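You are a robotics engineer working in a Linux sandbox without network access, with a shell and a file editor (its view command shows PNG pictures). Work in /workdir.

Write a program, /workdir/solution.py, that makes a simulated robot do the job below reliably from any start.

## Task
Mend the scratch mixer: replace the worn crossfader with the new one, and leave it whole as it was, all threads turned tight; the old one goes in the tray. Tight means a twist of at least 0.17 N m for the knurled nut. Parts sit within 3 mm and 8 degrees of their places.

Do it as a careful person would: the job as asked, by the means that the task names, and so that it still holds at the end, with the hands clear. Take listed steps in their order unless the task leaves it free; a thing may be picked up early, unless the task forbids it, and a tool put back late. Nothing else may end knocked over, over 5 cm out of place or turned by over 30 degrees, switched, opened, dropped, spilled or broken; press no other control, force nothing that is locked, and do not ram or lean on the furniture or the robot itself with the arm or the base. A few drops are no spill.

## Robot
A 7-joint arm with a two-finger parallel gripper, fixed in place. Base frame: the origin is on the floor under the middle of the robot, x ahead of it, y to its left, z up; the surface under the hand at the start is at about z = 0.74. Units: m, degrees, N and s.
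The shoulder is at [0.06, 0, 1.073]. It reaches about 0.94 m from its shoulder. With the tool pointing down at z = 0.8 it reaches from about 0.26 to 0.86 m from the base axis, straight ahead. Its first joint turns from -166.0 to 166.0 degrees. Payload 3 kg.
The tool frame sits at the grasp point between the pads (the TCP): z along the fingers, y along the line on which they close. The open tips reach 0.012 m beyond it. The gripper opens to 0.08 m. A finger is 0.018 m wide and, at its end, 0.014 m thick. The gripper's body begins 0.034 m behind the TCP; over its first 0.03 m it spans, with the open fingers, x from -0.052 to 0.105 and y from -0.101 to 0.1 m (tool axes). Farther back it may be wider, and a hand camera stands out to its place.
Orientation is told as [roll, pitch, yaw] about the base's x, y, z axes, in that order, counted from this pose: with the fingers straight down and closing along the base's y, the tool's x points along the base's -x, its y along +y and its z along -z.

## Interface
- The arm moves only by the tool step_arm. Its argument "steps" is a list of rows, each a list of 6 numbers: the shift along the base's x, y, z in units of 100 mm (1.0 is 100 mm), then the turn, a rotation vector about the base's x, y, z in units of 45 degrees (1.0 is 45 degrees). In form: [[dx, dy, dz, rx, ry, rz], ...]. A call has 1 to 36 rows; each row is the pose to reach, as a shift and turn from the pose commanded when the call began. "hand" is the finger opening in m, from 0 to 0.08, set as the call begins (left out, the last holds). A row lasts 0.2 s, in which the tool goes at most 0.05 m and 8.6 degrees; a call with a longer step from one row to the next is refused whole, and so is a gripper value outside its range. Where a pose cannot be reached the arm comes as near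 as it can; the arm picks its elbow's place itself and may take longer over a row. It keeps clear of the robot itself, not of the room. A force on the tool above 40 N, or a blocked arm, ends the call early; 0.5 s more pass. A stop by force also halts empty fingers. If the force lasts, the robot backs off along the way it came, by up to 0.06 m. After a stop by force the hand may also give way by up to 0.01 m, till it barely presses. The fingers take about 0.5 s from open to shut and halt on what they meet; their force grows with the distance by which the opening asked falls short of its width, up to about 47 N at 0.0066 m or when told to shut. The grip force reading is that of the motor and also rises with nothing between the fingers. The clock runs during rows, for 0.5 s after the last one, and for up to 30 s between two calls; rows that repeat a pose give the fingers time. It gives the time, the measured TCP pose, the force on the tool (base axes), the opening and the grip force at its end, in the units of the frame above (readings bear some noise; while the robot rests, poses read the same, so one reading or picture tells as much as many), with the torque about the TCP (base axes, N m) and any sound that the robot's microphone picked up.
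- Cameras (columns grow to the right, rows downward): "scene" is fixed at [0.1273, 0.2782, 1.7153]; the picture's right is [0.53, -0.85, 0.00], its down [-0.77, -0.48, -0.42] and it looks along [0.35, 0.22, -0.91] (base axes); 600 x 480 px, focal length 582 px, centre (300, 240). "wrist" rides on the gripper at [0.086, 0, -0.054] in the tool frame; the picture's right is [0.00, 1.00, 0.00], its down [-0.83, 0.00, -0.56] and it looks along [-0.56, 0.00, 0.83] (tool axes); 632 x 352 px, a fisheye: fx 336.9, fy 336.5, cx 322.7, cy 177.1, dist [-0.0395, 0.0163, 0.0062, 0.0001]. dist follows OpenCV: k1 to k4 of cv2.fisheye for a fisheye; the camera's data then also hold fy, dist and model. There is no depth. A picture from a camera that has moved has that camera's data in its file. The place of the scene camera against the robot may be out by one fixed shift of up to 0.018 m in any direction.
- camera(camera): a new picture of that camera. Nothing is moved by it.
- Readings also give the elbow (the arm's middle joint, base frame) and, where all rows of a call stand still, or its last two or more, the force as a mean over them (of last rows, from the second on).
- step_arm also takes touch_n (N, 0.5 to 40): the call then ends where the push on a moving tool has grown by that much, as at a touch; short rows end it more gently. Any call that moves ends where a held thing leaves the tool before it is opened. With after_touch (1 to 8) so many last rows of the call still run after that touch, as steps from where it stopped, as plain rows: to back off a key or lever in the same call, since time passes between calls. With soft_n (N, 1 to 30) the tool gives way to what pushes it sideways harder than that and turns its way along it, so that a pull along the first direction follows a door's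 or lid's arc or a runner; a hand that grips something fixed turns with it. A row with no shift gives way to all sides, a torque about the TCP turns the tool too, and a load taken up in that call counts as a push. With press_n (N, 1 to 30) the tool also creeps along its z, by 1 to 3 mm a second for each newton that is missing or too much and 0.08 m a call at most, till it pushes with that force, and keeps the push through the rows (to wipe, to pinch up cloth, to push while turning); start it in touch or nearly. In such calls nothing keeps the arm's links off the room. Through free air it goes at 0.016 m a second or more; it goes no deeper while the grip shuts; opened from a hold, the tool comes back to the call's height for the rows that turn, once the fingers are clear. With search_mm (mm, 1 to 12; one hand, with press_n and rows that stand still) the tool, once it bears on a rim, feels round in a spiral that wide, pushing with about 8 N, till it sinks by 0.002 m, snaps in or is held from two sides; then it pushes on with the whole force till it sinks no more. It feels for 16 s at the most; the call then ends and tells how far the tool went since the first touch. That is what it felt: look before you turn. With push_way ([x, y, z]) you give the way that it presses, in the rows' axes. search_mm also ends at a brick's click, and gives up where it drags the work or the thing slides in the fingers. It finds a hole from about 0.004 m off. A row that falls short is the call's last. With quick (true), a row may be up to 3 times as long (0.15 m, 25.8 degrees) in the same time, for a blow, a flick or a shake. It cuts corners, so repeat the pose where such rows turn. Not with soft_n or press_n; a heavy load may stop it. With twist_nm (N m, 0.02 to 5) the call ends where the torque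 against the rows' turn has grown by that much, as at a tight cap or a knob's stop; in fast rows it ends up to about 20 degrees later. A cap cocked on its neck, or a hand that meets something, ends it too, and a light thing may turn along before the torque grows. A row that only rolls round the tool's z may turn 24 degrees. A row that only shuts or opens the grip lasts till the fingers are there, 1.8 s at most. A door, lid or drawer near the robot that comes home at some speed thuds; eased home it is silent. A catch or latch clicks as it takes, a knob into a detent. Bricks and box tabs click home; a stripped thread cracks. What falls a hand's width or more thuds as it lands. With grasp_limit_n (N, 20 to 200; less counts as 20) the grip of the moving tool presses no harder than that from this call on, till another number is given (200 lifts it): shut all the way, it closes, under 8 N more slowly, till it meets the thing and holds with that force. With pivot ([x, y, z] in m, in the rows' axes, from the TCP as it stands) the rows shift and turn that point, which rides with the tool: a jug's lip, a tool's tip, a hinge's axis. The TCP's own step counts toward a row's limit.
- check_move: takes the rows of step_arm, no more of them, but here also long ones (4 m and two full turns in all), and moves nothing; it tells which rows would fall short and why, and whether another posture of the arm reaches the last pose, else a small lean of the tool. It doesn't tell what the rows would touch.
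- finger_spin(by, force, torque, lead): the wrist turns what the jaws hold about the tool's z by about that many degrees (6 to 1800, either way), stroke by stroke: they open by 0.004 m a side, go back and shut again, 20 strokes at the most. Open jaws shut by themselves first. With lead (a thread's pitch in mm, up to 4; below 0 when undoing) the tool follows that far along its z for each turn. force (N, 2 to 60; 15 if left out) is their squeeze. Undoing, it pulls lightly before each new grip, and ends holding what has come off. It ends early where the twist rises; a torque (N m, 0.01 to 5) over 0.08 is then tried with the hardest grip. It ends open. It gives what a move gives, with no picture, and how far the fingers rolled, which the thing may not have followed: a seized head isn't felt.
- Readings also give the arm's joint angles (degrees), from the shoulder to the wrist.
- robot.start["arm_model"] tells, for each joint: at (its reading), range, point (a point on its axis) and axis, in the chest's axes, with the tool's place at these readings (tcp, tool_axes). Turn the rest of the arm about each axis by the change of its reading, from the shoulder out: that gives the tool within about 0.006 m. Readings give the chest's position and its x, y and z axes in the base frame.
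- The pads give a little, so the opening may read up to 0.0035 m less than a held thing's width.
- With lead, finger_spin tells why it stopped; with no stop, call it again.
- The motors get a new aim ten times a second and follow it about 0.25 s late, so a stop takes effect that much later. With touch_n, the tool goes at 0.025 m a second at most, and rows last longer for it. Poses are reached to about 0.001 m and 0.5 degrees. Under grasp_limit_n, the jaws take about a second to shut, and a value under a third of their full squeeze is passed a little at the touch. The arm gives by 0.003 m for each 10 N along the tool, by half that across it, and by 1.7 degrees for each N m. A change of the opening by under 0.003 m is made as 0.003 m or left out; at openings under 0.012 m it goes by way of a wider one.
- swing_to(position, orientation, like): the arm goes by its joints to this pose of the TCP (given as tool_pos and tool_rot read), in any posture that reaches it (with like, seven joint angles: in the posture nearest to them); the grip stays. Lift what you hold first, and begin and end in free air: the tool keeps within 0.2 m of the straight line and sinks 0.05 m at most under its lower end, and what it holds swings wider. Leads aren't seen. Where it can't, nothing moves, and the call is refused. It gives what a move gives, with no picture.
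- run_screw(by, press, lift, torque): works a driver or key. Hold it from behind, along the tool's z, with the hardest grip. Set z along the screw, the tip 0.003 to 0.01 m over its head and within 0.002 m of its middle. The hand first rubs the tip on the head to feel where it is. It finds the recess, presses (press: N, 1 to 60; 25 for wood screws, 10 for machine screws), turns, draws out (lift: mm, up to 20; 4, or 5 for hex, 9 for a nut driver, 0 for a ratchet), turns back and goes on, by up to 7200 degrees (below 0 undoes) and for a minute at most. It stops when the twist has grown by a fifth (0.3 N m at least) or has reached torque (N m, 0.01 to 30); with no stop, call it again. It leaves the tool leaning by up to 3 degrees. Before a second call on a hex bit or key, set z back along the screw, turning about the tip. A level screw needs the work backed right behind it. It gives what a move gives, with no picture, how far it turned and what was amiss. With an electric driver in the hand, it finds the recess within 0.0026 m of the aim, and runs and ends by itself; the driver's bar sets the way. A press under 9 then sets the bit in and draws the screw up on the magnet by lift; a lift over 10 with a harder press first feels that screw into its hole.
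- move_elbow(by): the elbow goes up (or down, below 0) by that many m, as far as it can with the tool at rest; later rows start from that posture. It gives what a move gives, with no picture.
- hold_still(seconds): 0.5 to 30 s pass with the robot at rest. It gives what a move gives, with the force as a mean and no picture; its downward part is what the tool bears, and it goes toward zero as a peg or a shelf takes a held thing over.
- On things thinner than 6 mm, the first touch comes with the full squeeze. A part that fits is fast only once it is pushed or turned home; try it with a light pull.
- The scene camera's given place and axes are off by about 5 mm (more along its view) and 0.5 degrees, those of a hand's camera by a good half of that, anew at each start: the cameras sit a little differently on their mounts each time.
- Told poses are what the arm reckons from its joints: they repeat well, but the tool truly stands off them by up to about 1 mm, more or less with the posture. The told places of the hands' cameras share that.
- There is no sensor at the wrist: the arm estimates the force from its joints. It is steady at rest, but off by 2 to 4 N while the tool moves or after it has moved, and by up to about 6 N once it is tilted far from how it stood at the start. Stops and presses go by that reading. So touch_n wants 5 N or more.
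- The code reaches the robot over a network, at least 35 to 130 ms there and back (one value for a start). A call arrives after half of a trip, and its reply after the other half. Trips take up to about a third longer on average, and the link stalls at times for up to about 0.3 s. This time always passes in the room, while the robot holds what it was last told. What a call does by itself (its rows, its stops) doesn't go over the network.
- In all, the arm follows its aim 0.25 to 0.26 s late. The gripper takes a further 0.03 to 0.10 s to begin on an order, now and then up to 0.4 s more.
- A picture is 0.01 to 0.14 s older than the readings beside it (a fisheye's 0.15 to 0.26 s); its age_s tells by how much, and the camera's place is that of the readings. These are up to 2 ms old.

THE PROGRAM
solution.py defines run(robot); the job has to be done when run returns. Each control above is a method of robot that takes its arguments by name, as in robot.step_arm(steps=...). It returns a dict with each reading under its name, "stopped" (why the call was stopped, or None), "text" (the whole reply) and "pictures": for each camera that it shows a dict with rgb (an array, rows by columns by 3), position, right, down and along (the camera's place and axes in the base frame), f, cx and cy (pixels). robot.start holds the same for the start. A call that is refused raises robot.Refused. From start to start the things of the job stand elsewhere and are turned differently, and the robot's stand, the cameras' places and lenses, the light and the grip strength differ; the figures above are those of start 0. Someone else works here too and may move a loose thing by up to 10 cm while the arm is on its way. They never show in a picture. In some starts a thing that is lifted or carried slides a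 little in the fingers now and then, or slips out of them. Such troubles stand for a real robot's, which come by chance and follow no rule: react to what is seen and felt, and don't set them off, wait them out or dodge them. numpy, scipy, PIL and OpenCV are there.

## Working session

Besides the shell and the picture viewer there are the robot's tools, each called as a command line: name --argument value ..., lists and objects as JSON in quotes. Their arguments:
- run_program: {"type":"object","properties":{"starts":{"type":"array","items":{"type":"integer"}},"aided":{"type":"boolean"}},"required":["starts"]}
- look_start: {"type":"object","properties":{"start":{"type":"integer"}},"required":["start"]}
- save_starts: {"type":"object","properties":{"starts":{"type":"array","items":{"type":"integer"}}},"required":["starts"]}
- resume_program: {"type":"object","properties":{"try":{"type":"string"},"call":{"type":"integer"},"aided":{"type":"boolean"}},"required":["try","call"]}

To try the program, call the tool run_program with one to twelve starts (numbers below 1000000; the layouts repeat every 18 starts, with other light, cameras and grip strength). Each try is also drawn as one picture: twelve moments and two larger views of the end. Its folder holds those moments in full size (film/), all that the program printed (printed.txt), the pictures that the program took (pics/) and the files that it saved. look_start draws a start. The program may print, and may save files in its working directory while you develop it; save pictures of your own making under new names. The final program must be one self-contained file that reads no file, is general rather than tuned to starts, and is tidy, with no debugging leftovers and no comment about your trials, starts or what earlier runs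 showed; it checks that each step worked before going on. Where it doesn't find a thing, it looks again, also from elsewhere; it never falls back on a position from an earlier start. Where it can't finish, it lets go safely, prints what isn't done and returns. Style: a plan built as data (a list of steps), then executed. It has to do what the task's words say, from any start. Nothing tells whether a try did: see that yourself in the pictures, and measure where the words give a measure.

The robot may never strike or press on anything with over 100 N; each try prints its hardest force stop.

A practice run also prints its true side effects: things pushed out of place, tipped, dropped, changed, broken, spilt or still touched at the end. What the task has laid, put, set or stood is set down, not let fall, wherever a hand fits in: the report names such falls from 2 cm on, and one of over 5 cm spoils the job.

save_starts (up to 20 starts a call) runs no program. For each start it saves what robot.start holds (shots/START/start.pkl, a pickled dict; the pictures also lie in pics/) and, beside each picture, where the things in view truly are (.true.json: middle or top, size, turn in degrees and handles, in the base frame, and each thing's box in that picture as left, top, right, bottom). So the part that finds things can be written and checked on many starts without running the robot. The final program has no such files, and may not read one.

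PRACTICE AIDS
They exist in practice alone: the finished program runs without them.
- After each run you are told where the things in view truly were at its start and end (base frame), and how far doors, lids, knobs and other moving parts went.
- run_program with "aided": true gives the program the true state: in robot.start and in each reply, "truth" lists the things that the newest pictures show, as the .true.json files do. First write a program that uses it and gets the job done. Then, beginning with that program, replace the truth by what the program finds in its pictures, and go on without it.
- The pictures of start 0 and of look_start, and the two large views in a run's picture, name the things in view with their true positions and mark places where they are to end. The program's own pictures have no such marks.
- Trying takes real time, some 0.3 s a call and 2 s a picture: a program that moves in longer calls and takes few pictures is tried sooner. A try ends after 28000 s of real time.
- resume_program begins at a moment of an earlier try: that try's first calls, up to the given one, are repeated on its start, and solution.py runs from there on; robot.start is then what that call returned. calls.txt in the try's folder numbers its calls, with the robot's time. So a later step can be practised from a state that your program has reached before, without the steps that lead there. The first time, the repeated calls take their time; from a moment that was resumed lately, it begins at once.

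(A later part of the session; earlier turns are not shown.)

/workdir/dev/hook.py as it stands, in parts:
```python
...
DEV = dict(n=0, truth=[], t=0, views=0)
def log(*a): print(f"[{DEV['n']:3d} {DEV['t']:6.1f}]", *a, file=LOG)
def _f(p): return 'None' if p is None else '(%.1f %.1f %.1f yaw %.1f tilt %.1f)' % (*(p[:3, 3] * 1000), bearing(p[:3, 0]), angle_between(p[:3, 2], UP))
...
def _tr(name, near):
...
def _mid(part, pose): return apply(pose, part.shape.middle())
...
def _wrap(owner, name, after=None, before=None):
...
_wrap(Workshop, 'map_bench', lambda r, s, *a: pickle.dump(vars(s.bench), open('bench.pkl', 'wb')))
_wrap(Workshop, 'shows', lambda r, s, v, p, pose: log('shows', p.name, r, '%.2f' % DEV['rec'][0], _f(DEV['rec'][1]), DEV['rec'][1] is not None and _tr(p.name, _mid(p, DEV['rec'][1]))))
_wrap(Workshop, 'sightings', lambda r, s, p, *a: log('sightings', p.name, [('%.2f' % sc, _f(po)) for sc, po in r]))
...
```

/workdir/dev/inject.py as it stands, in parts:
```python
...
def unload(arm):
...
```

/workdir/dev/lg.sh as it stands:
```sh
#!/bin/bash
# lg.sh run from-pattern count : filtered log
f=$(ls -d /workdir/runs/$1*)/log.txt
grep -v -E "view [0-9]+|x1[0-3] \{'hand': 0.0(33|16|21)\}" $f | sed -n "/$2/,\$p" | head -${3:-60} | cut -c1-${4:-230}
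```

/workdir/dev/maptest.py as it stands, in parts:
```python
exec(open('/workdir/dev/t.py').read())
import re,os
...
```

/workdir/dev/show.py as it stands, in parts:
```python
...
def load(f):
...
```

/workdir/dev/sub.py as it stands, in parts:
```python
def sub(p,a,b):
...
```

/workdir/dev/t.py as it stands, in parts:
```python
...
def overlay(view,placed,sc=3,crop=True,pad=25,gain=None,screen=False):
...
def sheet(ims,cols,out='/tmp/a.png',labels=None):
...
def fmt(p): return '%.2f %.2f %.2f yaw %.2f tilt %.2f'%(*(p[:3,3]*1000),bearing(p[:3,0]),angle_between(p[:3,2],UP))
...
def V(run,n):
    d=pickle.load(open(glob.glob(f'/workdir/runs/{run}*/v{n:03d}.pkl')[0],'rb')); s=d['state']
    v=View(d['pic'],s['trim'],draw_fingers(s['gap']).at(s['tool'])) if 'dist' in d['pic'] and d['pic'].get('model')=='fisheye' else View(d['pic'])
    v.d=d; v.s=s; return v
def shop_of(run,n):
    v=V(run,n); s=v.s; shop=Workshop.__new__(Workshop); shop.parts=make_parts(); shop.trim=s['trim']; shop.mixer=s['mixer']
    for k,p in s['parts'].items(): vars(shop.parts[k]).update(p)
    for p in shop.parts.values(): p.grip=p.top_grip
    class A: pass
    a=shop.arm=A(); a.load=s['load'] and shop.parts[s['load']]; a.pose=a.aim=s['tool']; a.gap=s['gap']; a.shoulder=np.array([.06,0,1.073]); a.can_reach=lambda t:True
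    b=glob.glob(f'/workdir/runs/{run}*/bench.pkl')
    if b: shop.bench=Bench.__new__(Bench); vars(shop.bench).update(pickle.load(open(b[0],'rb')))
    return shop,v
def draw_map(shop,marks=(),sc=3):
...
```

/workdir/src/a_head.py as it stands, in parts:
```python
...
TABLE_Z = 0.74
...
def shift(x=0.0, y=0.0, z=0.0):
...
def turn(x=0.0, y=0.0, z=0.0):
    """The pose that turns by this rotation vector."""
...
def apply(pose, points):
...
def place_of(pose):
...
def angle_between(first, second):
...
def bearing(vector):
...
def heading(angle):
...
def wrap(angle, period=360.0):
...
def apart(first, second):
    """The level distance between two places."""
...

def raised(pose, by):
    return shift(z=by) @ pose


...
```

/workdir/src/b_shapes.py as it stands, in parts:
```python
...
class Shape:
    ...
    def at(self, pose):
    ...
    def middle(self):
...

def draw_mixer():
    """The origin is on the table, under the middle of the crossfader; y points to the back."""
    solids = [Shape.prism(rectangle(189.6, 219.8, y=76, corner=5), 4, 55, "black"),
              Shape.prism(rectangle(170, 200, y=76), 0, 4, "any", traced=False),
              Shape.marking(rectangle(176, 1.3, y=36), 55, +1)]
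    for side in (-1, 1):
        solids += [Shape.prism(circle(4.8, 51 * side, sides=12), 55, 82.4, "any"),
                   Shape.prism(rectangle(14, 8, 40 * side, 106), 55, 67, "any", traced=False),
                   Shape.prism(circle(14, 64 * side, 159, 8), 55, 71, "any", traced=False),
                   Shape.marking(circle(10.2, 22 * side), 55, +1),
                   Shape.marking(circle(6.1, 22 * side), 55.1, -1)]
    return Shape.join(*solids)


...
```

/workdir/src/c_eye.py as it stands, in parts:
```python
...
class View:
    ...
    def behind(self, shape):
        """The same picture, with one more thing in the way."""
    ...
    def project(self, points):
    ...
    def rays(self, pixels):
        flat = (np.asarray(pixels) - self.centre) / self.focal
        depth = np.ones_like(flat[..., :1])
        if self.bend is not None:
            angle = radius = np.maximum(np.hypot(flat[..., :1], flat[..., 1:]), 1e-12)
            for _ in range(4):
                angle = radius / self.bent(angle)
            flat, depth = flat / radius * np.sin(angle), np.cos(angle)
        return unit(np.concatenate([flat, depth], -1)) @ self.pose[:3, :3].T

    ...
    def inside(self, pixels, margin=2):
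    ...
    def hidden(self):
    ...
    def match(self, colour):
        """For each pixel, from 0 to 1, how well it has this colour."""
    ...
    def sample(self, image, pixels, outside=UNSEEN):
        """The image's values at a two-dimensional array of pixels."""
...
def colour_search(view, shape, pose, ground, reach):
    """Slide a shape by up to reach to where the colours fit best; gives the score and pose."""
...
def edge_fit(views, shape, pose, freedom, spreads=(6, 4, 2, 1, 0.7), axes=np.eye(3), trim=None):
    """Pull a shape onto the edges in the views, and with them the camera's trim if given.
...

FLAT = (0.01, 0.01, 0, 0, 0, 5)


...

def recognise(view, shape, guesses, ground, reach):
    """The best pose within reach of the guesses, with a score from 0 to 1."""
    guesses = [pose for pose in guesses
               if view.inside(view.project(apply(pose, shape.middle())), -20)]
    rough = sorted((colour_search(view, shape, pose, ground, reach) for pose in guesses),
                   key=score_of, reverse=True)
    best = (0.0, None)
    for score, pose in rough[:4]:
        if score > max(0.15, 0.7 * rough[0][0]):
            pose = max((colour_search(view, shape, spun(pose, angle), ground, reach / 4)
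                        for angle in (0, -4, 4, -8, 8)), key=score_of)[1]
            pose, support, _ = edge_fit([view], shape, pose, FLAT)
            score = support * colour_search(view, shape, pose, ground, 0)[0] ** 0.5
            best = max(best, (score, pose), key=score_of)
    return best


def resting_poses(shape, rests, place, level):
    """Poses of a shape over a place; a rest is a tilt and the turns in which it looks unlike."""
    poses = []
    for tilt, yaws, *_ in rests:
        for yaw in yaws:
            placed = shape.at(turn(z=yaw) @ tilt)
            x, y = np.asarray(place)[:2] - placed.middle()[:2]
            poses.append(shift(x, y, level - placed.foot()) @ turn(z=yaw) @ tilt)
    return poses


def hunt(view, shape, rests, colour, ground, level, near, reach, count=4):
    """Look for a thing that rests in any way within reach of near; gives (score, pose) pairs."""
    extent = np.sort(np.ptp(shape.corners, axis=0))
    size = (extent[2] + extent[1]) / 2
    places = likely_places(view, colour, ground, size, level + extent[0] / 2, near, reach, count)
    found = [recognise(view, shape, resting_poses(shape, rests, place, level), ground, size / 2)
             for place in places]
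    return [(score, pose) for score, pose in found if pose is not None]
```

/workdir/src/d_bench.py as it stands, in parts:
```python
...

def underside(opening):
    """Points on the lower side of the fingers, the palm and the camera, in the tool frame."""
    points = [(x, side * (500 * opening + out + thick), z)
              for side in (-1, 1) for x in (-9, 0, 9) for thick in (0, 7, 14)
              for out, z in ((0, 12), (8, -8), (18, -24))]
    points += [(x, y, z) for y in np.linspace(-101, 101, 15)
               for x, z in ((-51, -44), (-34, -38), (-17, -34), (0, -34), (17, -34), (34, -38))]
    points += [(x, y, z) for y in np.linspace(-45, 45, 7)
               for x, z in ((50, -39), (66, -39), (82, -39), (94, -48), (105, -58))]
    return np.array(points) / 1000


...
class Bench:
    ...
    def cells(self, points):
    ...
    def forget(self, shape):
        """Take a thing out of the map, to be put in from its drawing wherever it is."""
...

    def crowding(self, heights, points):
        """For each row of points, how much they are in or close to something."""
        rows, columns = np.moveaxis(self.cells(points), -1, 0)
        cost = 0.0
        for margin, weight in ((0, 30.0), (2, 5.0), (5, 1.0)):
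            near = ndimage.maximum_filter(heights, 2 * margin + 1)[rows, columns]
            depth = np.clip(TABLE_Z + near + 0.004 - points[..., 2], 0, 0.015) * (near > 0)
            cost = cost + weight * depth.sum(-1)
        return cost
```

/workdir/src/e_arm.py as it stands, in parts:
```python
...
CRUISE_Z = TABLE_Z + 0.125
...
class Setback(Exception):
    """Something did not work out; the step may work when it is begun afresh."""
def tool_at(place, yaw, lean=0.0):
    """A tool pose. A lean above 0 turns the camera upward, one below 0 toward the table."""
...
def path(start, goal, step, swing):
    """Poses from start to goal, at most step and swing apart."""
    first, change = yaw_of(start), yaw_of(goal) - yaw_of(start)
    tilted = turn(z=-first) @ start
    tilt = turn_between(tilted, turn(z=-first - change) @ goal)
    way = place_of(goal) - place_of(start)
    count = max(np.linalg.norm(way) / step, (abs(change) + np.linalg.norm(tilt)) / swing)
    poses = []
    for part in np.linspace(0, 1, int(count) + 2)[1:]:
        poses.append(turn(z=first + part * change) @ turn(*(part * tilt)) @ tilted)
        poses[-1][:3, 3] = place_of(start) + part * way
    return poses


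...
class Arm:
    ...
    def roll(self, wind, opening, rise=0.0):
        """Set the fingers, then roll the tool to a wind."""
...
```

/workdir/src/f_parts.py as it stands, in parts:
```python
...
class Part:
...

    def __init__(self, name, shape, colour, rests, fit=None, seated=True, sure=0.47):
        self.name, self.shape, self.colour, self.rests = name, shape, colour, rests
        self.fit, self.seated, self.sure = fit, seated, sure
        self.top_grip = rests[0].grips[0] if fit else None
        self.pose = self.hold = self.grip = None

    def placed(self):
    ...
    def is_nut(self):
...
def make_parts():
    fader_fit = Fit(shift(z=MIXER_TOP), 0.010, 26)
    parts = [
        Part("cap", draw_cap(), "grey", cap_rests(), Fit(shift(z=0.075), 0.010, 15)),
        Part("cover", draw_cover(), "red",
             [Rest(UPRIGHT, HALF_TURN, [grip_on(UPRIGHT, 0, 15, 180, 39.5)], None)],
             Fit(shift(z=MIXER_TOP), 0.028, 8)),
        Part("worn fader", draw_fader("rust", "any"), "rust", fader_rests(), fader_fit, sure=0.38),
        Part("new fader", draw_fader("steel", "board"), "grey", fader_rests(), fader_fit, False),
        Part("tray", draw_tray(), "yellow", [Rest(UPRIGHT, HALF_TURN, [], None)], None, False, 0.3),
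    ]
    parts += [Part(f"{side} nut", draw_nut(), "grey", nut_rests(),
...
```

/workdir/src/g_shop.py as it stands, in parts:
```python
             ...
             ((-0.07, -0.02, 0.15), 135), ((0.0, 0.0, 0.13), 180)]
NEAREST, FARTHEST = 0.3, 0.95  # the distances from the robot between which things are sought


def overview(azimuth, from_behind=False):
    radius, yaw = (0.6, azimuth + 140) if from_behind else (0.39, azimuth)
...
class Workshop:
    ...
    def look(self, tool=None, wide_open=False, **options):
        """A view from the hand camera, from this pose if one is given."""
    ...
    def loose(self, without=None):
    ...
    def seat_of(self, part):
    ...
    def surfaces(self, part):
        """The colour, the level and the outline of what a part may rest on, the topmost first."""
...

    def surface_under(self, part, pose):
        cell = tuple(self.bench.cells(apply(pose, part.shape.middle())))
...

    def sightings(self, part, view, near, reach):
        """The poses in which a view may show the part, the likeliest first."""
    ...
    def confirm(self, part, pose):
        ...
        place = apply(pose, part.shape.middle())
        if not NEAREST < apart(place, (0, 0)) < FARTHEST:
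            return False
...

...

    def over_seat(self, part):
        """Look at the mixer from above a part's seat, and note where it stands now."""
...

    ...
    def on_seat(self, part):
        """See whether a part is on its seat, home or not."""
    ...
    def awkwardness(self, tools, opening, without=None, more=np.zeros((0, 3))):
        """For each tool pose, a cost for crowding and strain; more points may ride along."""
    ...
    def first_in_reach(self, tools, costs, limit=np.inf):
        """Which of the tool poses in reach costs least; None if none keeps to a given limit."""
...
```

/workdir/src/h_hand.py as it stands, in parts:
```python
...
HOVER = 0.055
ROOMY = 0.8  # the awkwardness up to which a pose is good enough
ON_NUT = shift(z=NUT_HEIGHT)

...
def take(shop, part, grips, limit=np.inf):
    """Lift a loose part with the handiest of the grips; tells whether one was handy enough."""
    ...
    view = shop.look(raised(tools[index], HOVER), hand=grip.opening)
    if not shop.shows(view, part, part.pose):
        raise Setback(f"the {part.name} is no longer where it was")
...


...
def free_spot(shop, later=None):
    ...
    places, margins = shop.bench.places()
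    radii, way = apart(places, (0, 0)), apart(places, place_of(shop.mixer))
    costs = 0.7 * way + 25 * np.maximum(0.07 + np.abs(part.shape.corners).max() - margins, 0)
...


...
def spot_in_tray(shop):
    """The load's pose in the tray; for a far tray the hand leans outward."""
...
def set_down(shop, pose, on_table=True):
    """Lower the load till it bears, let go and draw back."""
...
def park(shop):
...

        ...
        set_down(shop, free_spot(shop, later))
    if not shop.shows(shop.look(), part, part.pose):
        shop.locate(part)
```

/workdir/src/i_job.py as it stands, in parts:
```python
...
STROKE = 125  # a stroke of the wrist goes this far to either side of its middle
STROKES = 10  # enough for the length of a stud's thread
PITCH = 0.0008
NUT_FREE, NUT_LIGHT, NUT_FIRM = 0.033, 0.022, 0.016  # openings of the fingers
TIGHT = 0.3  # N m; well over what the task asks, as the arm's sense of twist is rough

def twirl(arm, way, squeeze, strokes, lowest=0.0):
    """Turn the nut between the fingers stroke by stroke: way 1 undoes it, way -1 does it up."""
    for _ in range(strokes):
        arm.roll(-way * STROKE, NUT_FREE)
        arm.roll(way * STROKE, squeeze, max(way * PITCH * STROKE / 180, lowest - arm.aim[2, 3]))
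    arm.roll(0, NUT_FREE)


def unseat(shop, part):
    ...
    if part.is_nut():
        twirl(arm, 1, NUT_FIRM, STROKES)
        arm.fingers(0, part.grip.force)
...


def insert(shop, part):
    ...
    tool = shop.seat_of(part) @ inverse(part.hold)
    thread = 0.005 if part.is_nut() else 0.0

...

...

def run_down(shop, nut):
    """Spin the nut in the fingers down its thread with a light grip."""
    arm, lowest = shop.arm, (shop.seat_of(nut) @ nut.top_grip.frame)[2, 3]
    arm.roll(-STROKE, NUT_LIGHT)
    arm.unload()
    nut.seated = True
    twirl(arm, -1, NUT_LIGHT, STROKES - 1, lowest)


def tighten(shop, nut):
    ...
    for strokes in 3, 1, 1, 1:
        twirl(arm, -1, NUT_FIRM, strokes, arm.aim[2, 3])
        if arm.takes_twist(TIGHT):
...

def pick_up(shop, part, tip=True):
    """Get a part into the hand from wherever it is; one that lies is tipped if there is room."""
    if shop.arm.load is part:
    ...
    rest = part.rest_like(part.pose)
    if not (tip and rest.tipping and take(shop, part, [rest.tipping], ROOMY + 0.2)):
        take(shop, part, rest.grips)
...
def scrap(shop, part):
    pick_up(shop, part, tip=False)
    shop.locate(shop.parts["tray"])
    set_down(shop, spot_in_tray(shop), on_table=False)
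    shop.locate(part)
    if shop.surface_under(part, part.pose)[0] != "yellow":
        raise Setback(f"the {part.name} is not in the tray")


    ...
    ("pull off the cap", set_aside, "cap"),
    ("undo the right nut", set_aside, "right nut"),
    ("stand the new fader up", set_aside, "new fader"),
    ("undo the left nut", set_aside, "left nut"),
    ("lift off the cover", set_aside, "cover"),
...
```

```bash
cd /workdir; cp -r src old/src_023; cat dev/sub.py; cat > /tmp/ed.py <<'E'
exec(open('/workdir/dev/sub.py').read())
# path keeps off the base
sub('e_arm', '''    """Poses from start to goal, at most step and swing apart."""
''', '''    """Poses from start to goal, about step and swing apart, bending round the robot's base."""
''')
sub('e_arm', '''    poses = []
    for part in np.linspace(0, 1, int(count) + 2)[1:]:
        poses.append(turn(z=first + part * change) @ turn(*(part * tilt)) @ tilted)
        poses[-1][:3, 3] = place_of(start) + part * way
    return poses
''', '''    nearest, poses = min(0.38, radius_of(place_of(start)), radius_of(place_of(goal))), []
    for part in np.linspace(0, 1, int(count) + 2)[1:]:
        pose = turn(z=first + part * change) @ turn(*(part * tilt)) @ tilted
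        pose[:3, 3] = place_of(start) + part * way
        pose[:2, 3] *= max(1.0, nearest / radius_of(place_of(pose)))
        poses.append(pose)
    return poses
''')
sub('a_head', '''def raised(pose, by):''', '''def radius_of(place):
    return apart(place, (0, 0))


def raised(pose, by):''')
sub('g_shop', "apart(place, (0, 0))", "radius_of(place)")
sub('h_hand', "apart(places, (0, 0))", "radius_of(places)")
# best of each rest
sub('c_eye', '''    found = [recognise(view, shape, resting_poses(shape, rests, place, level), ground, size / 2)
             for place in places]
''', '''    found = [max((recognise(view, shape, resting_poses(shape, [rest], place, level), ground, size / 2)
                  for rest in rests), key=score_of) for place in places]
''')
E
python3 /tmp/ed.py; cat > dev/conf.py <<'E'
# for every logged close look: expected pose's score against the best other hypothesis
import re,sys,time
from multiprocessing import Pool
exec(open('/workdir/dev/t.py').read())
def job(a):
    run,n,name,line=a
    shop,v=shop_of(run,n); p=shop.parts[name]
    if shop.arm.load: v=v.behind(shop.arm.load.shape.at(shop.arm.pose@shop.arm.load.hold))
    if p.pose is None or shop.mixer is None: return None
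    t0=time.time()
    g,_=shop.surface_under(p,p.pose)
    if g=='none': return None
    s,pose=recognise(v,p.shape,[p.pose],g,.015)
    if pose is None or s<p.sure: return None
    place=apply(p.pose,p.shape.middle()); out=[]
    for rest in p.rests:
        h=hunt(v,p.shape,[rest],p.colour,g,TABLE_Z,place,.03)
        sc,po=max(h,key=score_of,default=(0,None))
        out.append((round(sc,2), po is not None and angle_between(po[2,:3],pose[2,:3])<10 and abs(wrap(bearing(po[:3,0])-bearing(pose[:3,0]),180 if po[2,2]>.9 else 360))<(400 if p.is_nut() else 15)))
    fr,sup,_=edge_fit([v],p.shape,pose,(.01,.01,.006,8,8,5),(8,6,4,3,2,1,.7))
    s2=sup*colour_search(v,p.shape,fr,g,0)[0]**.5
    return run,n,name,round(s,2),max([sc for sc,same in out if not same],default=0),max([sc for sc,same in out if same],default=0),round(s2,2),round((fr[2,3]-pose[2,3])*1000,1),round(angle_between(fr[2,:3],pose[2,:3]),1),round(time.time()-t0,1)
jobs=[]
for f in sorted(glob.glob('/workdir/runs/%s*/log.txt'%sys.argv[1])):
    run=f.split('/')[-2]; n=None
    for l in open(f):
        m=re.search(r'view (\d+) wrist',l)
        if m: n=int(m.group(1))
        m=re.search(r'shows (cap|cover|left nut|right nut|new fader) True',l)
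        if m and n: jobs.append((run+'/',n,m.group(1),l)); n=None
import os
with Pool(os.cpu_count()) as P: R=[r for r in P.map(job,[(a[0].rstrip('/'),*a[1:]) for a in jobs]) if r]
pickle.dump(R,open('/tmp/conf.pkl','wb'))
for name in ('cap','cover','left nut','right nut','new fader'):
    A=np.array([r[3:] for r in R if r[2]==name],float)
    print(name,len(A),'true pct',np.percentile(A[:,0],[0,10,50]).round(2),'other-true max',np.sort(A[:,1]-A[:,0])[-4:].round(2),'rehunt-true min',np.sort(A[:,2]-A[:,0])[:4].round(2),'free-true max',np.sort(A[:,3]-A[:,0])[-4:].round(2),'dz',abs(A[:,4]).max(),'tilt',A[:,5].max(),'t',A[:,6].mean().round(1))
E
sed -i "s#glob.glob(f'/workdir/runs/{run}\*/v#sorted(glob.glob(f'/workdir/runs/{run}*/v#; s#{n:03d}.pkl')\[0\]#{n:03d}.pkl'),key=len)[0]#; s#b=glob.glob(f'/workdir/runs/{run}\*/bench.pkl')#b=sorted(glob.glob(f'/workdir/runs/{run}*/bench.pkl'),key=len)#" dev/t.py; nproc; export OMP_NUM_THREADS=1 OPENBLAS_NUM_THREADS=1; time python3 dev/conf.py 017
```

```text
def sub(p,a,b):
    p='/workdir/src/'+p if '/' not in p else p
    s=open(p).read(); assert a in s,(p,a); open(p,'w').write(s.replace(a,b))
2
cap 34 true pct [0.65 0.71 0.78] other-true max [-0.2  -0.19 -0.15 -0.12] rehunt-true min [-0.01  0.    0.    0.  ] free-true max [0.02 0.02 0.03 0.03] dz 3.5 tilt 14.1 t 0.3
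cover 34 true pct [0.72 0.77 0.83] other-true max [-0.77 -0.77 -0.74 -0.72] rehunt-true min [-0.37 -0.01 -0.01  0.  ] free-true max [0.04 0.05 0.07 0.07] dz 0.9 tilt 1.1 t 0.2
left nut 33 true pct [0.61 0.68 0.75] other-true max [-0.23 -0.23 -0.21 -0.2 ] rehunt-true min [-0.01 -0.01 -0.01 -0.01] free-true max [0.01 0.01 0.02 0.03] dz 2.1 tilt 2.0 t 0.3
right nut 45 true pct [0.59 0.63 0.72] other-true max [-0.21 -0.21 -0.21 -0.18] rehunt-true min [-0.01 -0.01 -0.01 -0.01] free-true max [0.01 0.02 0.02 0.02] dz 1.7 tilt 2.8 t 0.3
new fader 103 true pct [0.61 0.68 0.75] other-true max [-0.29 -0.27 -0.21 -0.2 ] rehunt-true min [-0.21 -0.21 -0.19 -0.19] free-true max [0.04 0.04 0.04 0.05] dz 4.5 tilt 5.9 t 0.4Traceback (most recent call last):
  File "/tmp/ed.py", line 3, in <module>
    sub('e_arm', '''    """Poses from start to goal, at most step and swing apart."""
    ~~~^^^^^^^^^^^^^^^^^^^^^^^^^^^^^^^^^^^^^^^^^^^^^^^^^^^^^^^^^^^^^^^^^^^^^^^^^^^^^^
    ''', '''    """Poses from start to goal, about step and swing apart, bending round the robot's base."""
    ^^^^^^^^^^^^^^^^^^^^^^^^^^^^^^^^^^^^^^^^^^^^^^^^^^^^^^^^^^^^^^^^^^^^^^^^^^^^^^^^^^^^^^^^^^^^^^^^^^^^^^^
    ''')
    ^^^^
  File "<string>", line 3, in sub
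FileNotFoundError: [Errno 2] No such file or directory: '/workdir/src/e_arm'

real	0m43.005s
user	1m22.460s
sys	0m1.684s
```

```bash
cd /workdir; cat > dev/sub.py <<'E'
def sub(p,a,b):
    p='/workdir/src/'+p.replace('.py','')+'.py' if '/' not in p else p
    s=open(p).read(); assert a in s,(p,a); open(p,'w').write(s.replace(a,b))
E
python3 /tmp/ed.py; cat > /tmp/x.py <<'E'
exec(open('/workdir/dev/t.py').read())
import re
# rust share in the tray, with and without the fader
for f in sorted(glob.glob('/workdir/runs/017*/log.txt')+glob.glob('/workdir/runs/023*/log.txt')):
    run=f.split('/')[-2]; n=None; out=[]; step=''
    for l in open(f):
        m=re.search(r'view (\d+) wrist',l)
        if m: n=int(m.group(1))
        if '=====' in l: step=l
        if n and ('shows tray True' in l and 'find the' in step or 'shows worn fader' in l and 'put the worn' in step) and len(out)<3:
            shop,v=shop_of(run,n); t=shop.parts['tray']; n=None
            if t.pose is None: continue
            g=np.stack(np.broadcast_arrays(np.linspace(-.058,.058,30)[:,None],np.linspace(-.043,.043,22),.012),-1)
            px=v.project(apply(t.pose,g))
            out.append('%s r%.3f y%.2f in%.2f'%('F' if 'worn' in l else 'e',(v.sample(v.match('rust'),px,0.)>.5).mean(),(v.sample(v.match('yellow'),px,0.)>.5).mean(),(v.inside(px)&(v.sample(np.float32(v.hidden()),px)<.5)).mean()))
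    print(run,out)
E
python3 /tmp/x.py; dev/lg.sh 023_start14 "^\[246" 22 230
```

```text
017_start0 ['e r0.000 y1.00 in1.00', 'F r0.280 y0.65 in1.00']
017_start1 ['e r0.000 y1.00 in1.00', 'F r0.294 y0.62 in1.00']
017_start10 ['e r0.021 y0.94 in1.00', 'F r0.321 y0.59 in1.00']
017_start11 ['e r0.000 y0.00 in0.00', 'F r0.326 y0.55 in1.00']
017_start12 ['e r0.000 y1.00 in1.00']
017_start2 ['e r0.000 y1.00 in1.00', 'F r0.264 y0.67 in1.00']
017_start3 ['e r0.000 y1.00 in1.00', 'F r0.356 y0.56 in1.00', 'F r0.350 y0.57 in1.00']
017_start5 ['e r0.000 y1.00 in1.00', 'F r0.248 y0.66 in1.00']
017_start6 ['e r0.000 y1.00 in1.00', 'F r0.188 y0.77 in1.00']
017_start7 ['e r0.000 y1.00 in1.00', 'F r0.305 y0.60 in1.00']
017_start8 ['e r0.000 y1.00 in1.00', 'F r0.227 y0.73 in1.00']
017_start9 ['e r0.000 y1.00 in1.00', 'F r0.277 y0.66 in1.00']
023_start12 ['e r0.000 y1.00 in1.00']
023_start13 ['e r0.000 y1.00 in1.00', 'F r0.126 y0.82 in1.00', 'F r0.171 y0.70 in1.00']
023_start14 ['e r0.000 y1.00 in1.00', 'F r0.361 y0.53 in1.00']
023_start15 ['e r0.000 y1.00 in1.00', 'F r0.006 y0.67 in0.66', 'F r0.000 y0.16 in0.16']
023_start16 ['e r0.000 y0.91 in0.91']
023_start17 ['e r0.000 y1.00 in1.00', 'F r0.252 y0.66 in1.00']
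[246  393.7]    x5  [654.3, 154.9, 864.0] [-0.3, -0.3, 29.9] F [0.1, -0.8, -0.5] gap 39.5 
[246  393.7] >>>>> DROP cover (654.2 154.8 849.3 yaw -150.1 tilt 0.4)
[247  394.5]    x1 {'hand': 0.0595} [643.4, 181.7, 865.0] [-0.3, -0.3, 37.4] F [-0.1, 0.2, -1.3] gap 59.5 
[247  394.5] !!!!! SETBACK the cover slipped out of the fingers
[248  395.4]    x2  [643.2, 181.8, 869.0] [-0.2, -0.3, 37.3] F [-0.3, 0.8, -2.1] gap 59.5 
[249  395.4] chose cost 0.20 (best 0.20) (527.8 149.0 865.0 yaw -164.2 tilt 180.0) wind -45
[250  396.9]    x4 {'hand': 0.08} [527.4, 149.2, 864.1] [0.1, 0.0, 15.9] F [0.1, -0.6, -0.8] gap 80.0 
[251  396.9] shows cover False 0.00 None False
[251  396.9] sightings cover [('0.36', '(658.8 199.3 740.0 yaw 42.2 tilt 0.0)'), ('0.36', '(658.9 199.4 740.0 yaw 42.2 tilt 0.0)')]
[251  396.9] shows cover False 0.33 (657.5 201.0 740.0 yaw 39.8 tilt 0.0) TRUE d=[20.5, 10.0, -15.0] yaw -140.0 tilt 1
[251  396.9] shows cover False 0.33 (657.5 201.0 740.0 yaw 39.8 tilt 0.0) TRUE d=[20.5, 10.0, -15.0] yaw -140.0 tilt 1
[252  396.9] chose cost 0.02 (best 0.02) (619.8 157.4 940.0 yaw -134.2 tilt 180.0) wind -13
[253  399.2]    x6 {'hand': 0.08} [619.9, 157.8, 939.5] [0.1, 0.1, 46.1] F [0.3, 1.2, -1.3] gap 80.0 
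[254  399.2] sightings cover [('0.38', '(646.1 198.2 740.0 yaw 39.9 tilt 0.0)')]
[255  399.2] chose cost 0.20 (best 0.20) (531.4 163.0 865.0 yaw -162.9 tilt 180.0) wind -45
[256  401.1]    x4 {'hand': 0.08} [531.5, 163.2, 864.7] [0.1, -0.3, 17.1] F [0.7, 0.5, 1.0] gap 80.0 
[257  401.1] shows cover False 0.35 (659.2 199.5 740.0 yaw 42.3 tilt 0.0) TRUE d=[22.2, 8.5, -15.0] yaw -140.0 tilt 1
[257  401.1] sightings cover [('0.35', '(659.1 199.4 740.0 yaw 42.3 tilt 0.0)'), ('0.35', '(659.2 199.4 740.0 yaw 42.3 tilt 0.0)')]
[257  401.1] shows cover False 0.35 (659.1 199.4 740.0 yaw 42.3 tilt 0.0) TRUE d=[22.1, 8.4, -15.0] yaw -140.0 tilt 1
[257  401.1] shows cover False 0.35 (659.2 199.4 740.0 yaw 42.3 tilt 0.0) TRUE d=[22.2, 8.4, -15.0] yaw -140.0 tilt 1
[258  401.1] chose cost 0.02 (best 0.02) (652.5 149.1 940.0 yaw -74.2 tilt 180.0) wind 48
[259  403.9]    x8 {'hand': 0.08} [652.5, 148.5, 940.6] [0.2, 0.4, 105.9] F [-0.6, 0.7, -1.3] gap 80.0 
```

```bash
cd /workdir; cat > /tmp/ed.py <<'E'
exec(open('/workdir/dev/sub.py').read())
sub('c_eye','''FLAT = (0.01, 0.01, 0, 0, 0, 5)
''','''FLAT, ASKEW = (0.01, 0.01, 0, 0, 0, 5), (0.01, 0.01, 0.006, 8, 8, 5)
''')
sub('c_eye','''def recognise(view, shape, guesses, ground, reach):''','''def recognise(view, shape, guesses, ground, reach, freedom=FLAT):''')
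sub('c_eye','''edge_fit([view], shape, pose, FLAT)
''','''edge_fit([view], shape, pose, freedom)
''')
sub('c_eye','''def resting_poses(''','''def propped(view, shape, pose, ground):
    """The score and pose of a thing that seems to be at this pose but lies on something else."""
    sight = view.eye - apply(pose, shape.middle())
    found = [recognise(view, shape, [shift(*height * sight / sight[2]) @ pose @ turn(*tilt)],
                       ground, 0.015, ASKEW)
             for height in (0.005, 0.015)
             for tilt in ((0, 0), (15, 0), (-15, 0), (0, 10), (0, -10))]
    return max(found, key=score_of)


def resting_poses(''')
E
python3 /tmp/ed.py; cat > /tmp/x.py <<'E'
exec(open('/workdir/dev/t.py').read())
import re
log=open('/workdir/runs/023_start14/log.txt').read()
ns=[int(m.group(2)) for m in re.finditer(r'\[ *(\d+) +[\d.]+\]\s+view (\d+)',log) if 251<=int(m.group(1))<=260]
ims=[]
for n in ns:
    shop,v=shop_of('023_start14',n); p=shop.parts['cover']
    s=shop.sightings(p,v,place_of(p.pose),.1)
    t0=time.time(); sc,po=propped(v,p.shape,s[0][1],'table'); print(n,s[0][0],sc,fmt(po),time.time()-t0)
    ims.append(overlay(v,p.shape.at(po),sc=450,pad=40))
sheet(ims,2)
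# false places: does the propped fit lift them over the threshold?
for run,name,lo,hi in (('023_start12','left nut',214,245),('023_start13','worn fader',209,228)):
    log=open(f'/workdir/runs/{run}/log.txt').read()
    for m in re.finditer(r'\[ *(\d+) +[\d.]+\]\s+view (\d+)',log):
        if lo<=int(m.group(1))<=hi:
            shop,v=shop_of(run,int(m.group(2))); p=shop.parts[name]
            if v.s['tool'][2,3]>.87: continue
            s=shop.sightings(p,v,place_of(v.s['tool']),.07)
            for sc,po in s[:2]:
                r=propped(v,p.shape,po,shop.surface_under(p,po)[0])
                print(run,m.group(1),'%.2f'%sc,fmt(po),'->%.2f'%r[0],r[1] is not None and fmt(r[1]))
E
python3 /tmp/x.py
```

```text
54 0.3559630629567777 0.7678908721883262 636.93 189.77 754.12 yaw 40.04 tilt 0.73 0.32333850860595703
55 0.414602744787325 0.7306848268219518 637.49 190.23 754.17 yaw 39.74 tilt 0.52 0.33220672607421875
56 0.34972013658385953 0.7593212046863436 636.97 190.65 754.29 yaw 40.15 tilt 0.75 0.32227540016174316
57 0.3628641059191726 0.7366844584208652 637.84 189.95 754.06 yaw 39.87 tilt 0.63 0.3031637668609619
023_start12 214 0.65 381.19 265.37 740.00 yaw -1.14 tilt 0.00 ->0.65 381.17 264.24 740.71 yaw 6.58 tilt 2.97
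023_start12 214 0.41 395.83 337.28 810.05 yaw -7.89 tilt 180.00 ->0.41 394.64 333.64 812.42 yaw -15.72 tilt 177.27
023_start12 223 0.47 557.35 435.13 807.05 yaw -134.45 tilt 90.00 ->0.49 548.83 413.72 823.29 yaw -140.76 tilt 103.41
023_start12 223 0.45 473.35 467.60 810.05 yaw -7.72 tilt 180.00 ->0.48 486.42 443.78 827.57 yaw -7.17 tilt 165.28
023_start12 226 0.45 527.78 493.67 807.05 yaw 68.86 tilt 90.00 ->0.47 521.87 482.20 813.94 yaw 60.12 tilt 102.38
023_start12 226 0.41 489.83 374.57 807.05 yaw 9.90 tilt 90.00 ->0.50 493.56 374.85 810.80 yaw 13.77 tilt 103.46
023_start12 231 0.36 558.76 223.71 752.05 yaw -100.44 tilt 90.00 ->0.38 558.71 227.25 752.18 yaw -98.78 tilt 88.71
023_start12 231 0.34 613.77 223.98 752.05 yaw -13.06 tilt 90.00 ->0.36 607.76 220.01 764.23 yaw -19.08 tilt 95.94
023_start12 236 0.37 425.59 499.66 807.05 yaw 63.32 tilt 90.00 ->0.40 419.38 491.16 825.38 yaw 62.65 tilt 86.88
023_start12 236 0.33 432.81 557.87 745.40 yaw -166.70 tilt 47.00 ->0.44 429.84 545.03 764.49 yaw -166.20 tilt 55.99
023_start12 243 0.36 518.17 43.70 752.05 yaw -110.65 tilt 90.00 ->0.39 516.08 33.27 757.55 yaw -100.32 tilt 91.28
023_start12 243 0.35 520.24 29.47 752.05 yaw -55.59 tilt 90.00 ->0.40 519.95 26.88 767.89 yaw -35.57 tilt 106.59
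```

View /tmp/a.png

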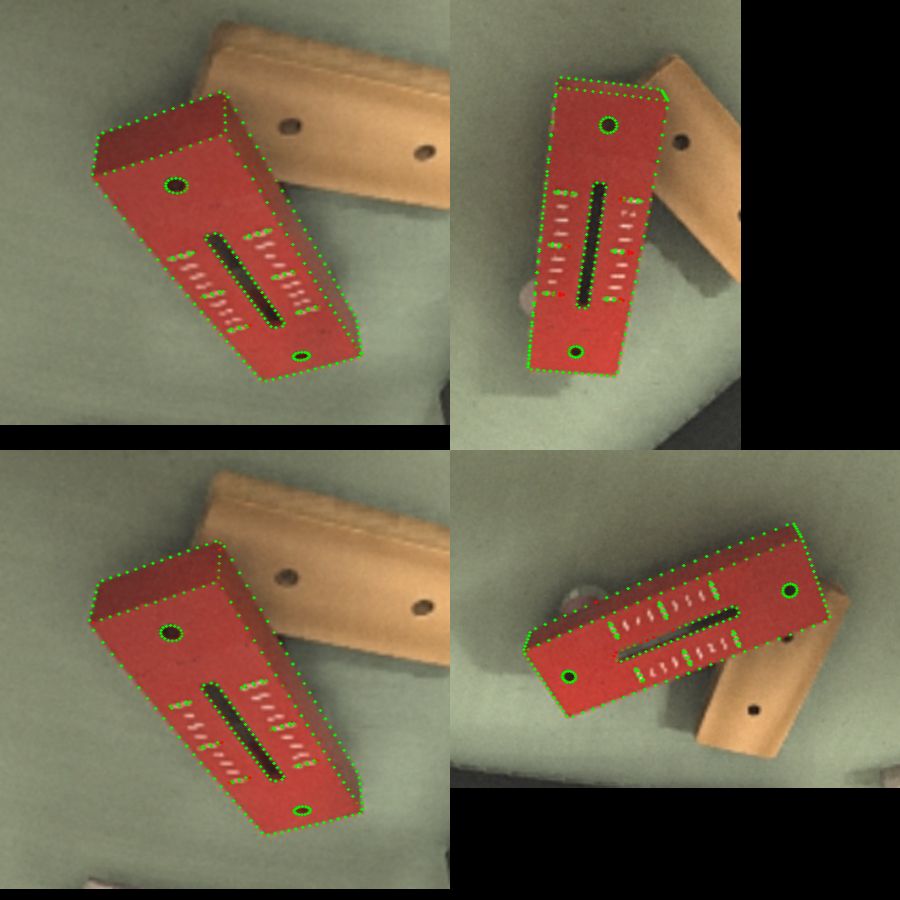

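```bash
cd /workdir; cat > /tmp/ed.py <<'E'
exec(open('/workdir/dev/sub.py').read())
import re
s=open('/workdir/src/g_shop.py').read()
a=s.index('    def surface_under('); b=s.index('    def over_seat(')
s=s[:a]+'''    def ground_under(self, part, pose):
        """The colour of what a part at this pose rests on; None beyond the table."""
        cell = tuple(self.bench.cells(apply(pose, part.shape.middle())))
        return next((ground for ground, _, cells in self.surfaces(part) if cells[cell]), None)

    def sightings(self, part, view, near, reach):
        """The scores and poses with which a view may show the part, the likeliest first."""
        taken = [place_of(other.pose) for other in self.loose(part) if other.colour == part.colour]
        taken += [place_of(self.seat_of(other)) for other in self.parts.values() if other.seated]
        controls = apply(self.mixer, CONTROLS)
        found = [(score, pose) for ground, level, _ in self.surfaces(part)
                 for score, pose in hunt(view, part.shape, part.rests, part.colour, ground, level,
                                         near, reach)
                 if score > 0.6 * part.sure and self.ground_under(part, pose) == ground
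                 and all(apart(place_of(pose), place) > 0.012 for place in taken)
                 and apart(apply(pose, part.shape.middle()), controls).min() > 0.022]
        return sorted(found, key=score_of, reverse=True)

    def shows(self, view, part, others=()):
        """Tells whether the part is about where it was, or as otherwise sighted; notes where."""
        found = list(others)
        if part.pose is not None:
            ground = self.ground_under(part, part.pose) or "table"
            score, pose = recognise(view, part.shape, [part.pose], ground, 0.015)
            found.append((score + EXPECTED, pose))
        score, pose = max(found, key=score_of, default=(0, None))
        if score <= part.sure:
            return False
        if part.pose is not None and pose[2, 2] > 0.9 and pose[:3, 0] @ part.pose[:3, 0] < 0:
            pose = pose @ turn(z=180)
        part.pose = pose
        return True

    def look_at(self, place, level, sides=(0, 45, -45, 90, -90, 135)):
        """A view of a place from the handiest pose at this level, else from where the hand is."""
        outward, back = heading(bearing(place)), 0.45 * (level - CRUISE_Z)
        tools = [tool_at([*(place - back * heading(yaw) + out * outward)[:2], level], yaw)
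                 for out in (0, -0.06, 0.04, -0.12) for yaw in bearing(place) + np.array(sides)]
        costs = self.awkwardness(tools, 0.08) + 0.01 * np.arange(len(tools))
        index = self.first_in_reach(tools, costs, BUMP)
        return self.look(None if index is None else tools[index], wide_open=True)

    def confirm(self, part, pose):
        """Look closely for a part at a pose or right beside it."""
        place = apply(pose, part.shape.middle())
        if not NEAREST < radius_of(place) < FARTHEST:
            return False
        view = self.look_at(place, CRUISE_Z)
        found = self.sightings(part, view, place, 0.05)
        if found and part.fit:
            _, flat = found[0]
            score, pose = propped(view, part.shape, flat, self.ground_under(part, flat))
            found.append((score + UNLIKELY, pose))
        return self.shows(view, part, found)

    def searches(self, part):
        """Wider and wider views, each with the place and the reach of a search in it."""
        if part.pose is not None:
            near = place_of(part.pose)
            for sides in (0, 30, -30), (90, 120, -90):
                yield self.look_at(near, TABLE_Z + 0.2, sides), near, 0.2
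        for azimuth in bearing(place_of(self.mixer)) + np.array([-10, 25, 55, -45, -75]):
            yield self.look(overview(azimuth), wide_open=True), 0.6 * heading(azimuth), 0.4

    def locate(self, part):
        """Find a loose part: where it was, then around there, then all over the bench."""
        if part.pose is not None:
            near_seat = part.fit and apart(place_of(part.pose), place_of(self.seat_of(part))) < 0.03
            if near_seat and self.on_seat(part) or self.confirm(part, part.pose):
                return
        tried = []
        for search in self.searches(part):
            for _, pose in self.sightings(part, *search)[:2]:
                if all(apart(place_of(pose), place) > 0.02 for place in tried):
                    tried.append(place_of(pose))
                    if self.confirm(part, pose):
                        return
        raise Setback(f"the {part.name} is not to be found")

    def in_tray(self, part):
        """See whether the tray's floor shows a good patch of the part's colour."""
        tray = self.parts["tray"]
        view = self.look_at(place_of(tray.pose), CRUISE_Z)
        floor = np.broadcast_arrays(np.linspace(-58, 58, 30)[:, None], np.linspace(-43, 43, 22), 12)
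        pixels = view.project(apply(tray.pose, np.stack(floor, -1) / 1000))
        return ((view.sample(view.match(part.colour), pixels) > 0.5).mean() > 0.06
                and (view.sample(view.match(tray.colour), pixels) > 0.5).mean() > 0.3)

'''+s[b:]
s=s.replace('''are sought

''','''are sought
EXPECTED, UNLIKELY = 0.07, -0.1  # added to the score of a pose that is as expected, or askew

''',1)
open('/workdir/src/g_shop.py','w').write(s)
sub('b_shapes','''def draw_mixer():''','''CONTROLS = np.array([(side * x, y, 0) for side in (-1, 1) for x, y in ((40, 106), (64, 159))]) / 1000


def draw_mixer():''')
sub('f_parts','seated=True, sure=0.47','seated=True, sure=0.53')
sub('f_parts','sure=0.38','sure=0.42')
sub('f_parts','None, False, 0.3)','None, False, 0.35)')
sub('d_bench','''    def crowding(self, heights, points):
        """For each row of points, how much they are in or close to something."""
        rows, columns = np.moveaxis(self.cells(points), -1, 0)
        cost = 0.0
        for margin, weight in ((0, 30.0), (2, 5.0), (5, 1.0)):
            near = ndimage.maximum_filter(heights, 2 * margin + 1)[rows, columns]
            depth = np.clip(TABLE_Z + near + 0.004 - points[..., 2], 0, 0.015) * (near > 0)
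            cost = cost + weight * depth.sum(-1)
        return cost

''','''    def crowding(self, heights, points):
        """For each row of points, how much they are in or close to something."""
        rows, columns = np.moveaxis(self.cells(points), -1, 0)

        def depths(margin):
            near = ndimage.maximum_filter(heights, 2 * margin + 1)[rows, columns]
            return np.clip(TABLE_Z + near + 0.004 - points[..., 2], 0, 0.015) * (near > 0)

        return BUMP * (depths(1) > 0.004).any(-1) + sum(
            weight * depths(margin).sum(-1) for margin, weight in ((0, 30), (2, 5), (5, 1)))
''')
sub('d_bench','''def underside(opening):''','''BUMP = 4.0  # the cost of a pose in which the hand would meet something


def underside(opening):''')
sub('h_hand','shop.shows(view, part, part.pose)','shop.shows(view, part)')
sub('h_hand','shop.shows(shop.look(), part, part.pose)','shop.shows(shop.look(), part)')
sub('h_hand','''ROOMY = 0.8  # the awkwardness up to which a pose is good enough
''','')
sub('i_job','''def pick_up(shop, part, tip=True):
    """Get a part into the hand from wherever it is; one that lies is tipped if there is room."""''','''def pick_up(shop, part, leeway=1.0):
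    """Get a part into the hand from wherever it is.

    One that lies is taken so as to tip it, unless that is more awkward than the leeway.
    """''')
sub('i_job','if not (tip and rest.tipping and take(shop, part, [rest.tipping], ROOMY + 0.2)):','if not (rest.tipping and take(shop, part, [rest.tipping], leeway)):')
sub('i_job','''    for _ in range(4):
        pick_up(shop, part)
''','''    for leeway in 1.0, 2.5, BUMP, 2 * BUMP:
        pick_up(shop, part, leeway)
''')
sub('i_job','''    pick_up(shop, part, tip=False)
    shop.locate(shop.parts["tray"])
    set_down(shop, spot_in_tray(shop), on_table=False)
    shop.locate(part)
    if shop.surface_under(part, part.pose)[0] != "yellow":
        raise Setback(f"the {part.name} is not in the tray")
''','''    if not (part.seated or shop.arm.load) and shop.in_tray(part):
        return
    pick_up(shop, part, leeway=0)
    shop.locate(shop.parts["tray"])
    set_down(shop, spot_in_tray(shop), on_table=False)
    if not shop.in_tray(part):
        raise Setback(f"the {part.name} is not in the tray")
''')
sub('i_job','''def twirl(arm, way, squeeze, strokes, lowest=0.0):
    """Turn the nut between the fingers stroke by stroke: way 1 undoes it, way -1 does it up."""
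    for _ in range(strokes):
        arm.roll(-way * STROKE, NUT_FREE)
        arm.roll(way * STROKE, squeeze, max(way * PITCH * STROKE / 180, lowest - arm.aim[2, 3]))
    arm.roll(0, NUT_FREE)
''','''def twirl(shop, nut, way, squeeze, strokes):
    """Turn the nut between the fingers stroke by stroke: way 1 undoes it, way -1 does it up."""
    arm, lowest = shop.arm, (shop.seat_of(nut) @ nut.top_grip.frame)[2, 3]
    for _ in range(strokes):
        arm.roll(-way * STROKE, NUT_FREE)
        level = np.clip(arm.aim[2, 3] + way * PITCH * STROKE / 180, lowest, lowest + THREAD)
        arm.roll(way * STROKE, squeeze, level - arm.aim[2, 3])
    arm.roll(0, NUT_FREE)
''')
sub('i_job','PITCH = 0.0008\n','PITCH, THREAD = 0.0008, 0.005  # of the studs, and how far a nut travels on them\n')
sub('i_job','twirl(arm, 1, NUT_FIRM, STROKES)','twirl(shop, part, 1, NUT_FIRM, STROKES)')
sub('i_job','thread = 0.005 if','thread = THREAD if')
sub('i_job','''    arm, lowest = shop.arm, (shop.seat_of(nut) @ nut.top_grip.frame)[2, 3]
    arm.roll(-STROKE, NUT_LIGHT)
    arm.unload()
    nut.seated = True
    twirl(arm, -1, NUT_LIGHT, STROKES - 1, lowest)
''','''    shop.arm.roll(-STROKE, NUT_LIGHT)
    shop.arm.unload()
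    nut.seated = True
    twirl(shop, nut, -1, NUT_LIGHT, STROKES - 1)
''')
sub('i_job','twirl(arm, -1, NUT_FIRM, strokes, arm.aim[2, 3])','twirl(shop, nut, -1, NUT_FIRM, strokes)')
sub('/workdir/dev/hook.py',"""_wrap(Workshop, 'shows', lambda r, s, v, p, pose: log('shows', p.name, r, '%.2f' % DEV['rec'][0], _f(DEV['rec'][1]), DEV['rec'][1] is not None and _tr(p.name, _mid(p, DEV['rec'][1]))))""",
"""_wrap(Workshop, 'shows', lambda r, s, v, p, others=(): log('shows', p.name, r, '%.2f' % DEV['rec'][0], ['%.2f' % o[0] for o in others], _f(p.pose), p.pose is not None and _tr(p.name, _mid(p, p.pose))))
_wrap(Workshop, 'in_tray', lambda r, s, p: log('in tray', r))""")
E
python3 /tmp/ed.py; grep -n "surface_under" src/*; sed -n 1,12p dev/inject.py
```

```text
# ---- dev fault injection: open the fingers now and then while carrying
import os
SEED, RATE, MOST = 1, 0.09, 5
_follow = Arm.follow
def follow(arm, poses, **options):
    if 'rng' not in DEV: DEV.update(rng=np.random.default_rng(SEED + int(abs(arm.pose[:3, 3] @ [1e4, 1e6, 1e5]))), drops=0)
    rng = DEV['rng']
    if arm.load and len(poses) > 2 and 'hand' not in options and DEV['drops'] < MOST and rng.random() < RATE:
        k = int(rng.integers(1, len(poses) - 1)); DEV['drops'] += 1
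        if not _follow(arm, poses[:k], **options): return False
        part = arm.load; log('>>>>> DROP', part.name, _f(arm.pose @ part.hold))
```

```bash
cd /workdir; cat > /tmp/x.py <<'E'
exec(open('/workdir/dev/t.py').read())
import re
for f in sorted(glob.glob('/workdir/runs/017*/log.txt')+glob.glob('/workdir/runs/023*/log.txt')):
    run=f.split('/')[-2]; n=None; out=[]
    for l in open(f):
        m=re.search(r'view (\d+) wrist',l)
        if m: n=int(m.group(1))
        if 'pull off the cap' in l: break
    shop,v=shop_of(run,n+1)
    shop.look=lambda t,**k:t
    def fir(tools,costs,limit): out.append('%.2f(%d)'%(min(costs),np.argmin(costs))); return np.argmin(costs)
    shop.first_in_reach=fir
    for name in 'tray','new fader': shop.look_at(place_of(shop.parts[name].pose),CRUISE_Z)
    for name in 'tray','new fader': shop.bench.forget(shop.parts[name].placed())
    for name in 'tray','new fader': shop.look_at(place_of(shop.parts[name].pose),CRUISE_Z)
    print(run,out)
E
python3 /tmp/x.py
```

```text
017_start0 ['4.40(18)', '0.07(7)', '0.10(7)', '0.07(7)']
017_start1 ['5.43(18)', '0.10(7)', '0.17(7)', '0.10(7)']
017_start10 ['0.01(1)', '0.07(7)', '0.01(1)', '0.07(7)']
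017_start11 ['0.34(18)', '0.07(7)', '0.07(7)', '0.07(7)']
017_start12 ['5.94(18)', '0.03(1)', '0.09(7)', '0.03(1)']
017_start2 ['4.65(18)', '0.01(1)', '0.07(7)', '0.01(1)']
017_start3 ['5.07(18)', '0.01(1)', '0.07(7)', '0.01(1)']
017_start5 ['5.45(18)', '0.01(1)', '0.19(7)', '0.01(1)']
017_start6 ['0.07(7)', '0.07(7)', '0.07(7)', '0.07(7)']
017_start7 ['4.61(18)', '0.01(1)', '0.07(7)', '0.01(1)']
017_start8 ['5.46(18)', '0.01(1)', '4.40(9)', '0.01(1)']
017_start9 ['4.43(18)', '0.04(1)', '0.19(19)', '0.04(1)']
023_start12 ['5.91(18)', '0.03(1)', '0.09(7)', '0.03(1)']
023_start13 ['5.91(18)', '0.01(1)', '0.17(7)', '0.01(1)']
023_start14 ['5.48(18)', '0.01(1)', '0.19(19)', '0.01(1)']
023_start15 ['0.40(18)', '0.01(1)', '0.10(7)', '0.01(1)']
023_start16 ['4.70(19)', '0.01(1)', '4.35(9)', '0.01(1)']
023_start17 ['4.88(18)', '0.07(7)', '0.12(7)', '0.07(7)']
```

```bash
cd /workdir; cat > /tmp/x.py <<'E'
exec(open('/workdir/dev/t.py').read())
import re
ims=[];lab=[]
for run in '017_start8','023_start16','017_start5','017_start9','017_start1','023_start13':
    for l in open(f'runs/{run}/log.txt'):
        m=re.search(r'view (\d+) wrist',l)
        if m: n=int(m.group(1))
        if 'pull off the cap' in l: break
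    shop,v=shop_of(run,n+1)
    for name in 'tray','new fader': shop.bench.forget(shop.parts[name].placed())
    ims.append(draw_map(shop,sc=2)); lab.append(run)
sheet(ims,2,labels=lab)
E
python3 /tmp/x.py
```

```text
(no output)
```

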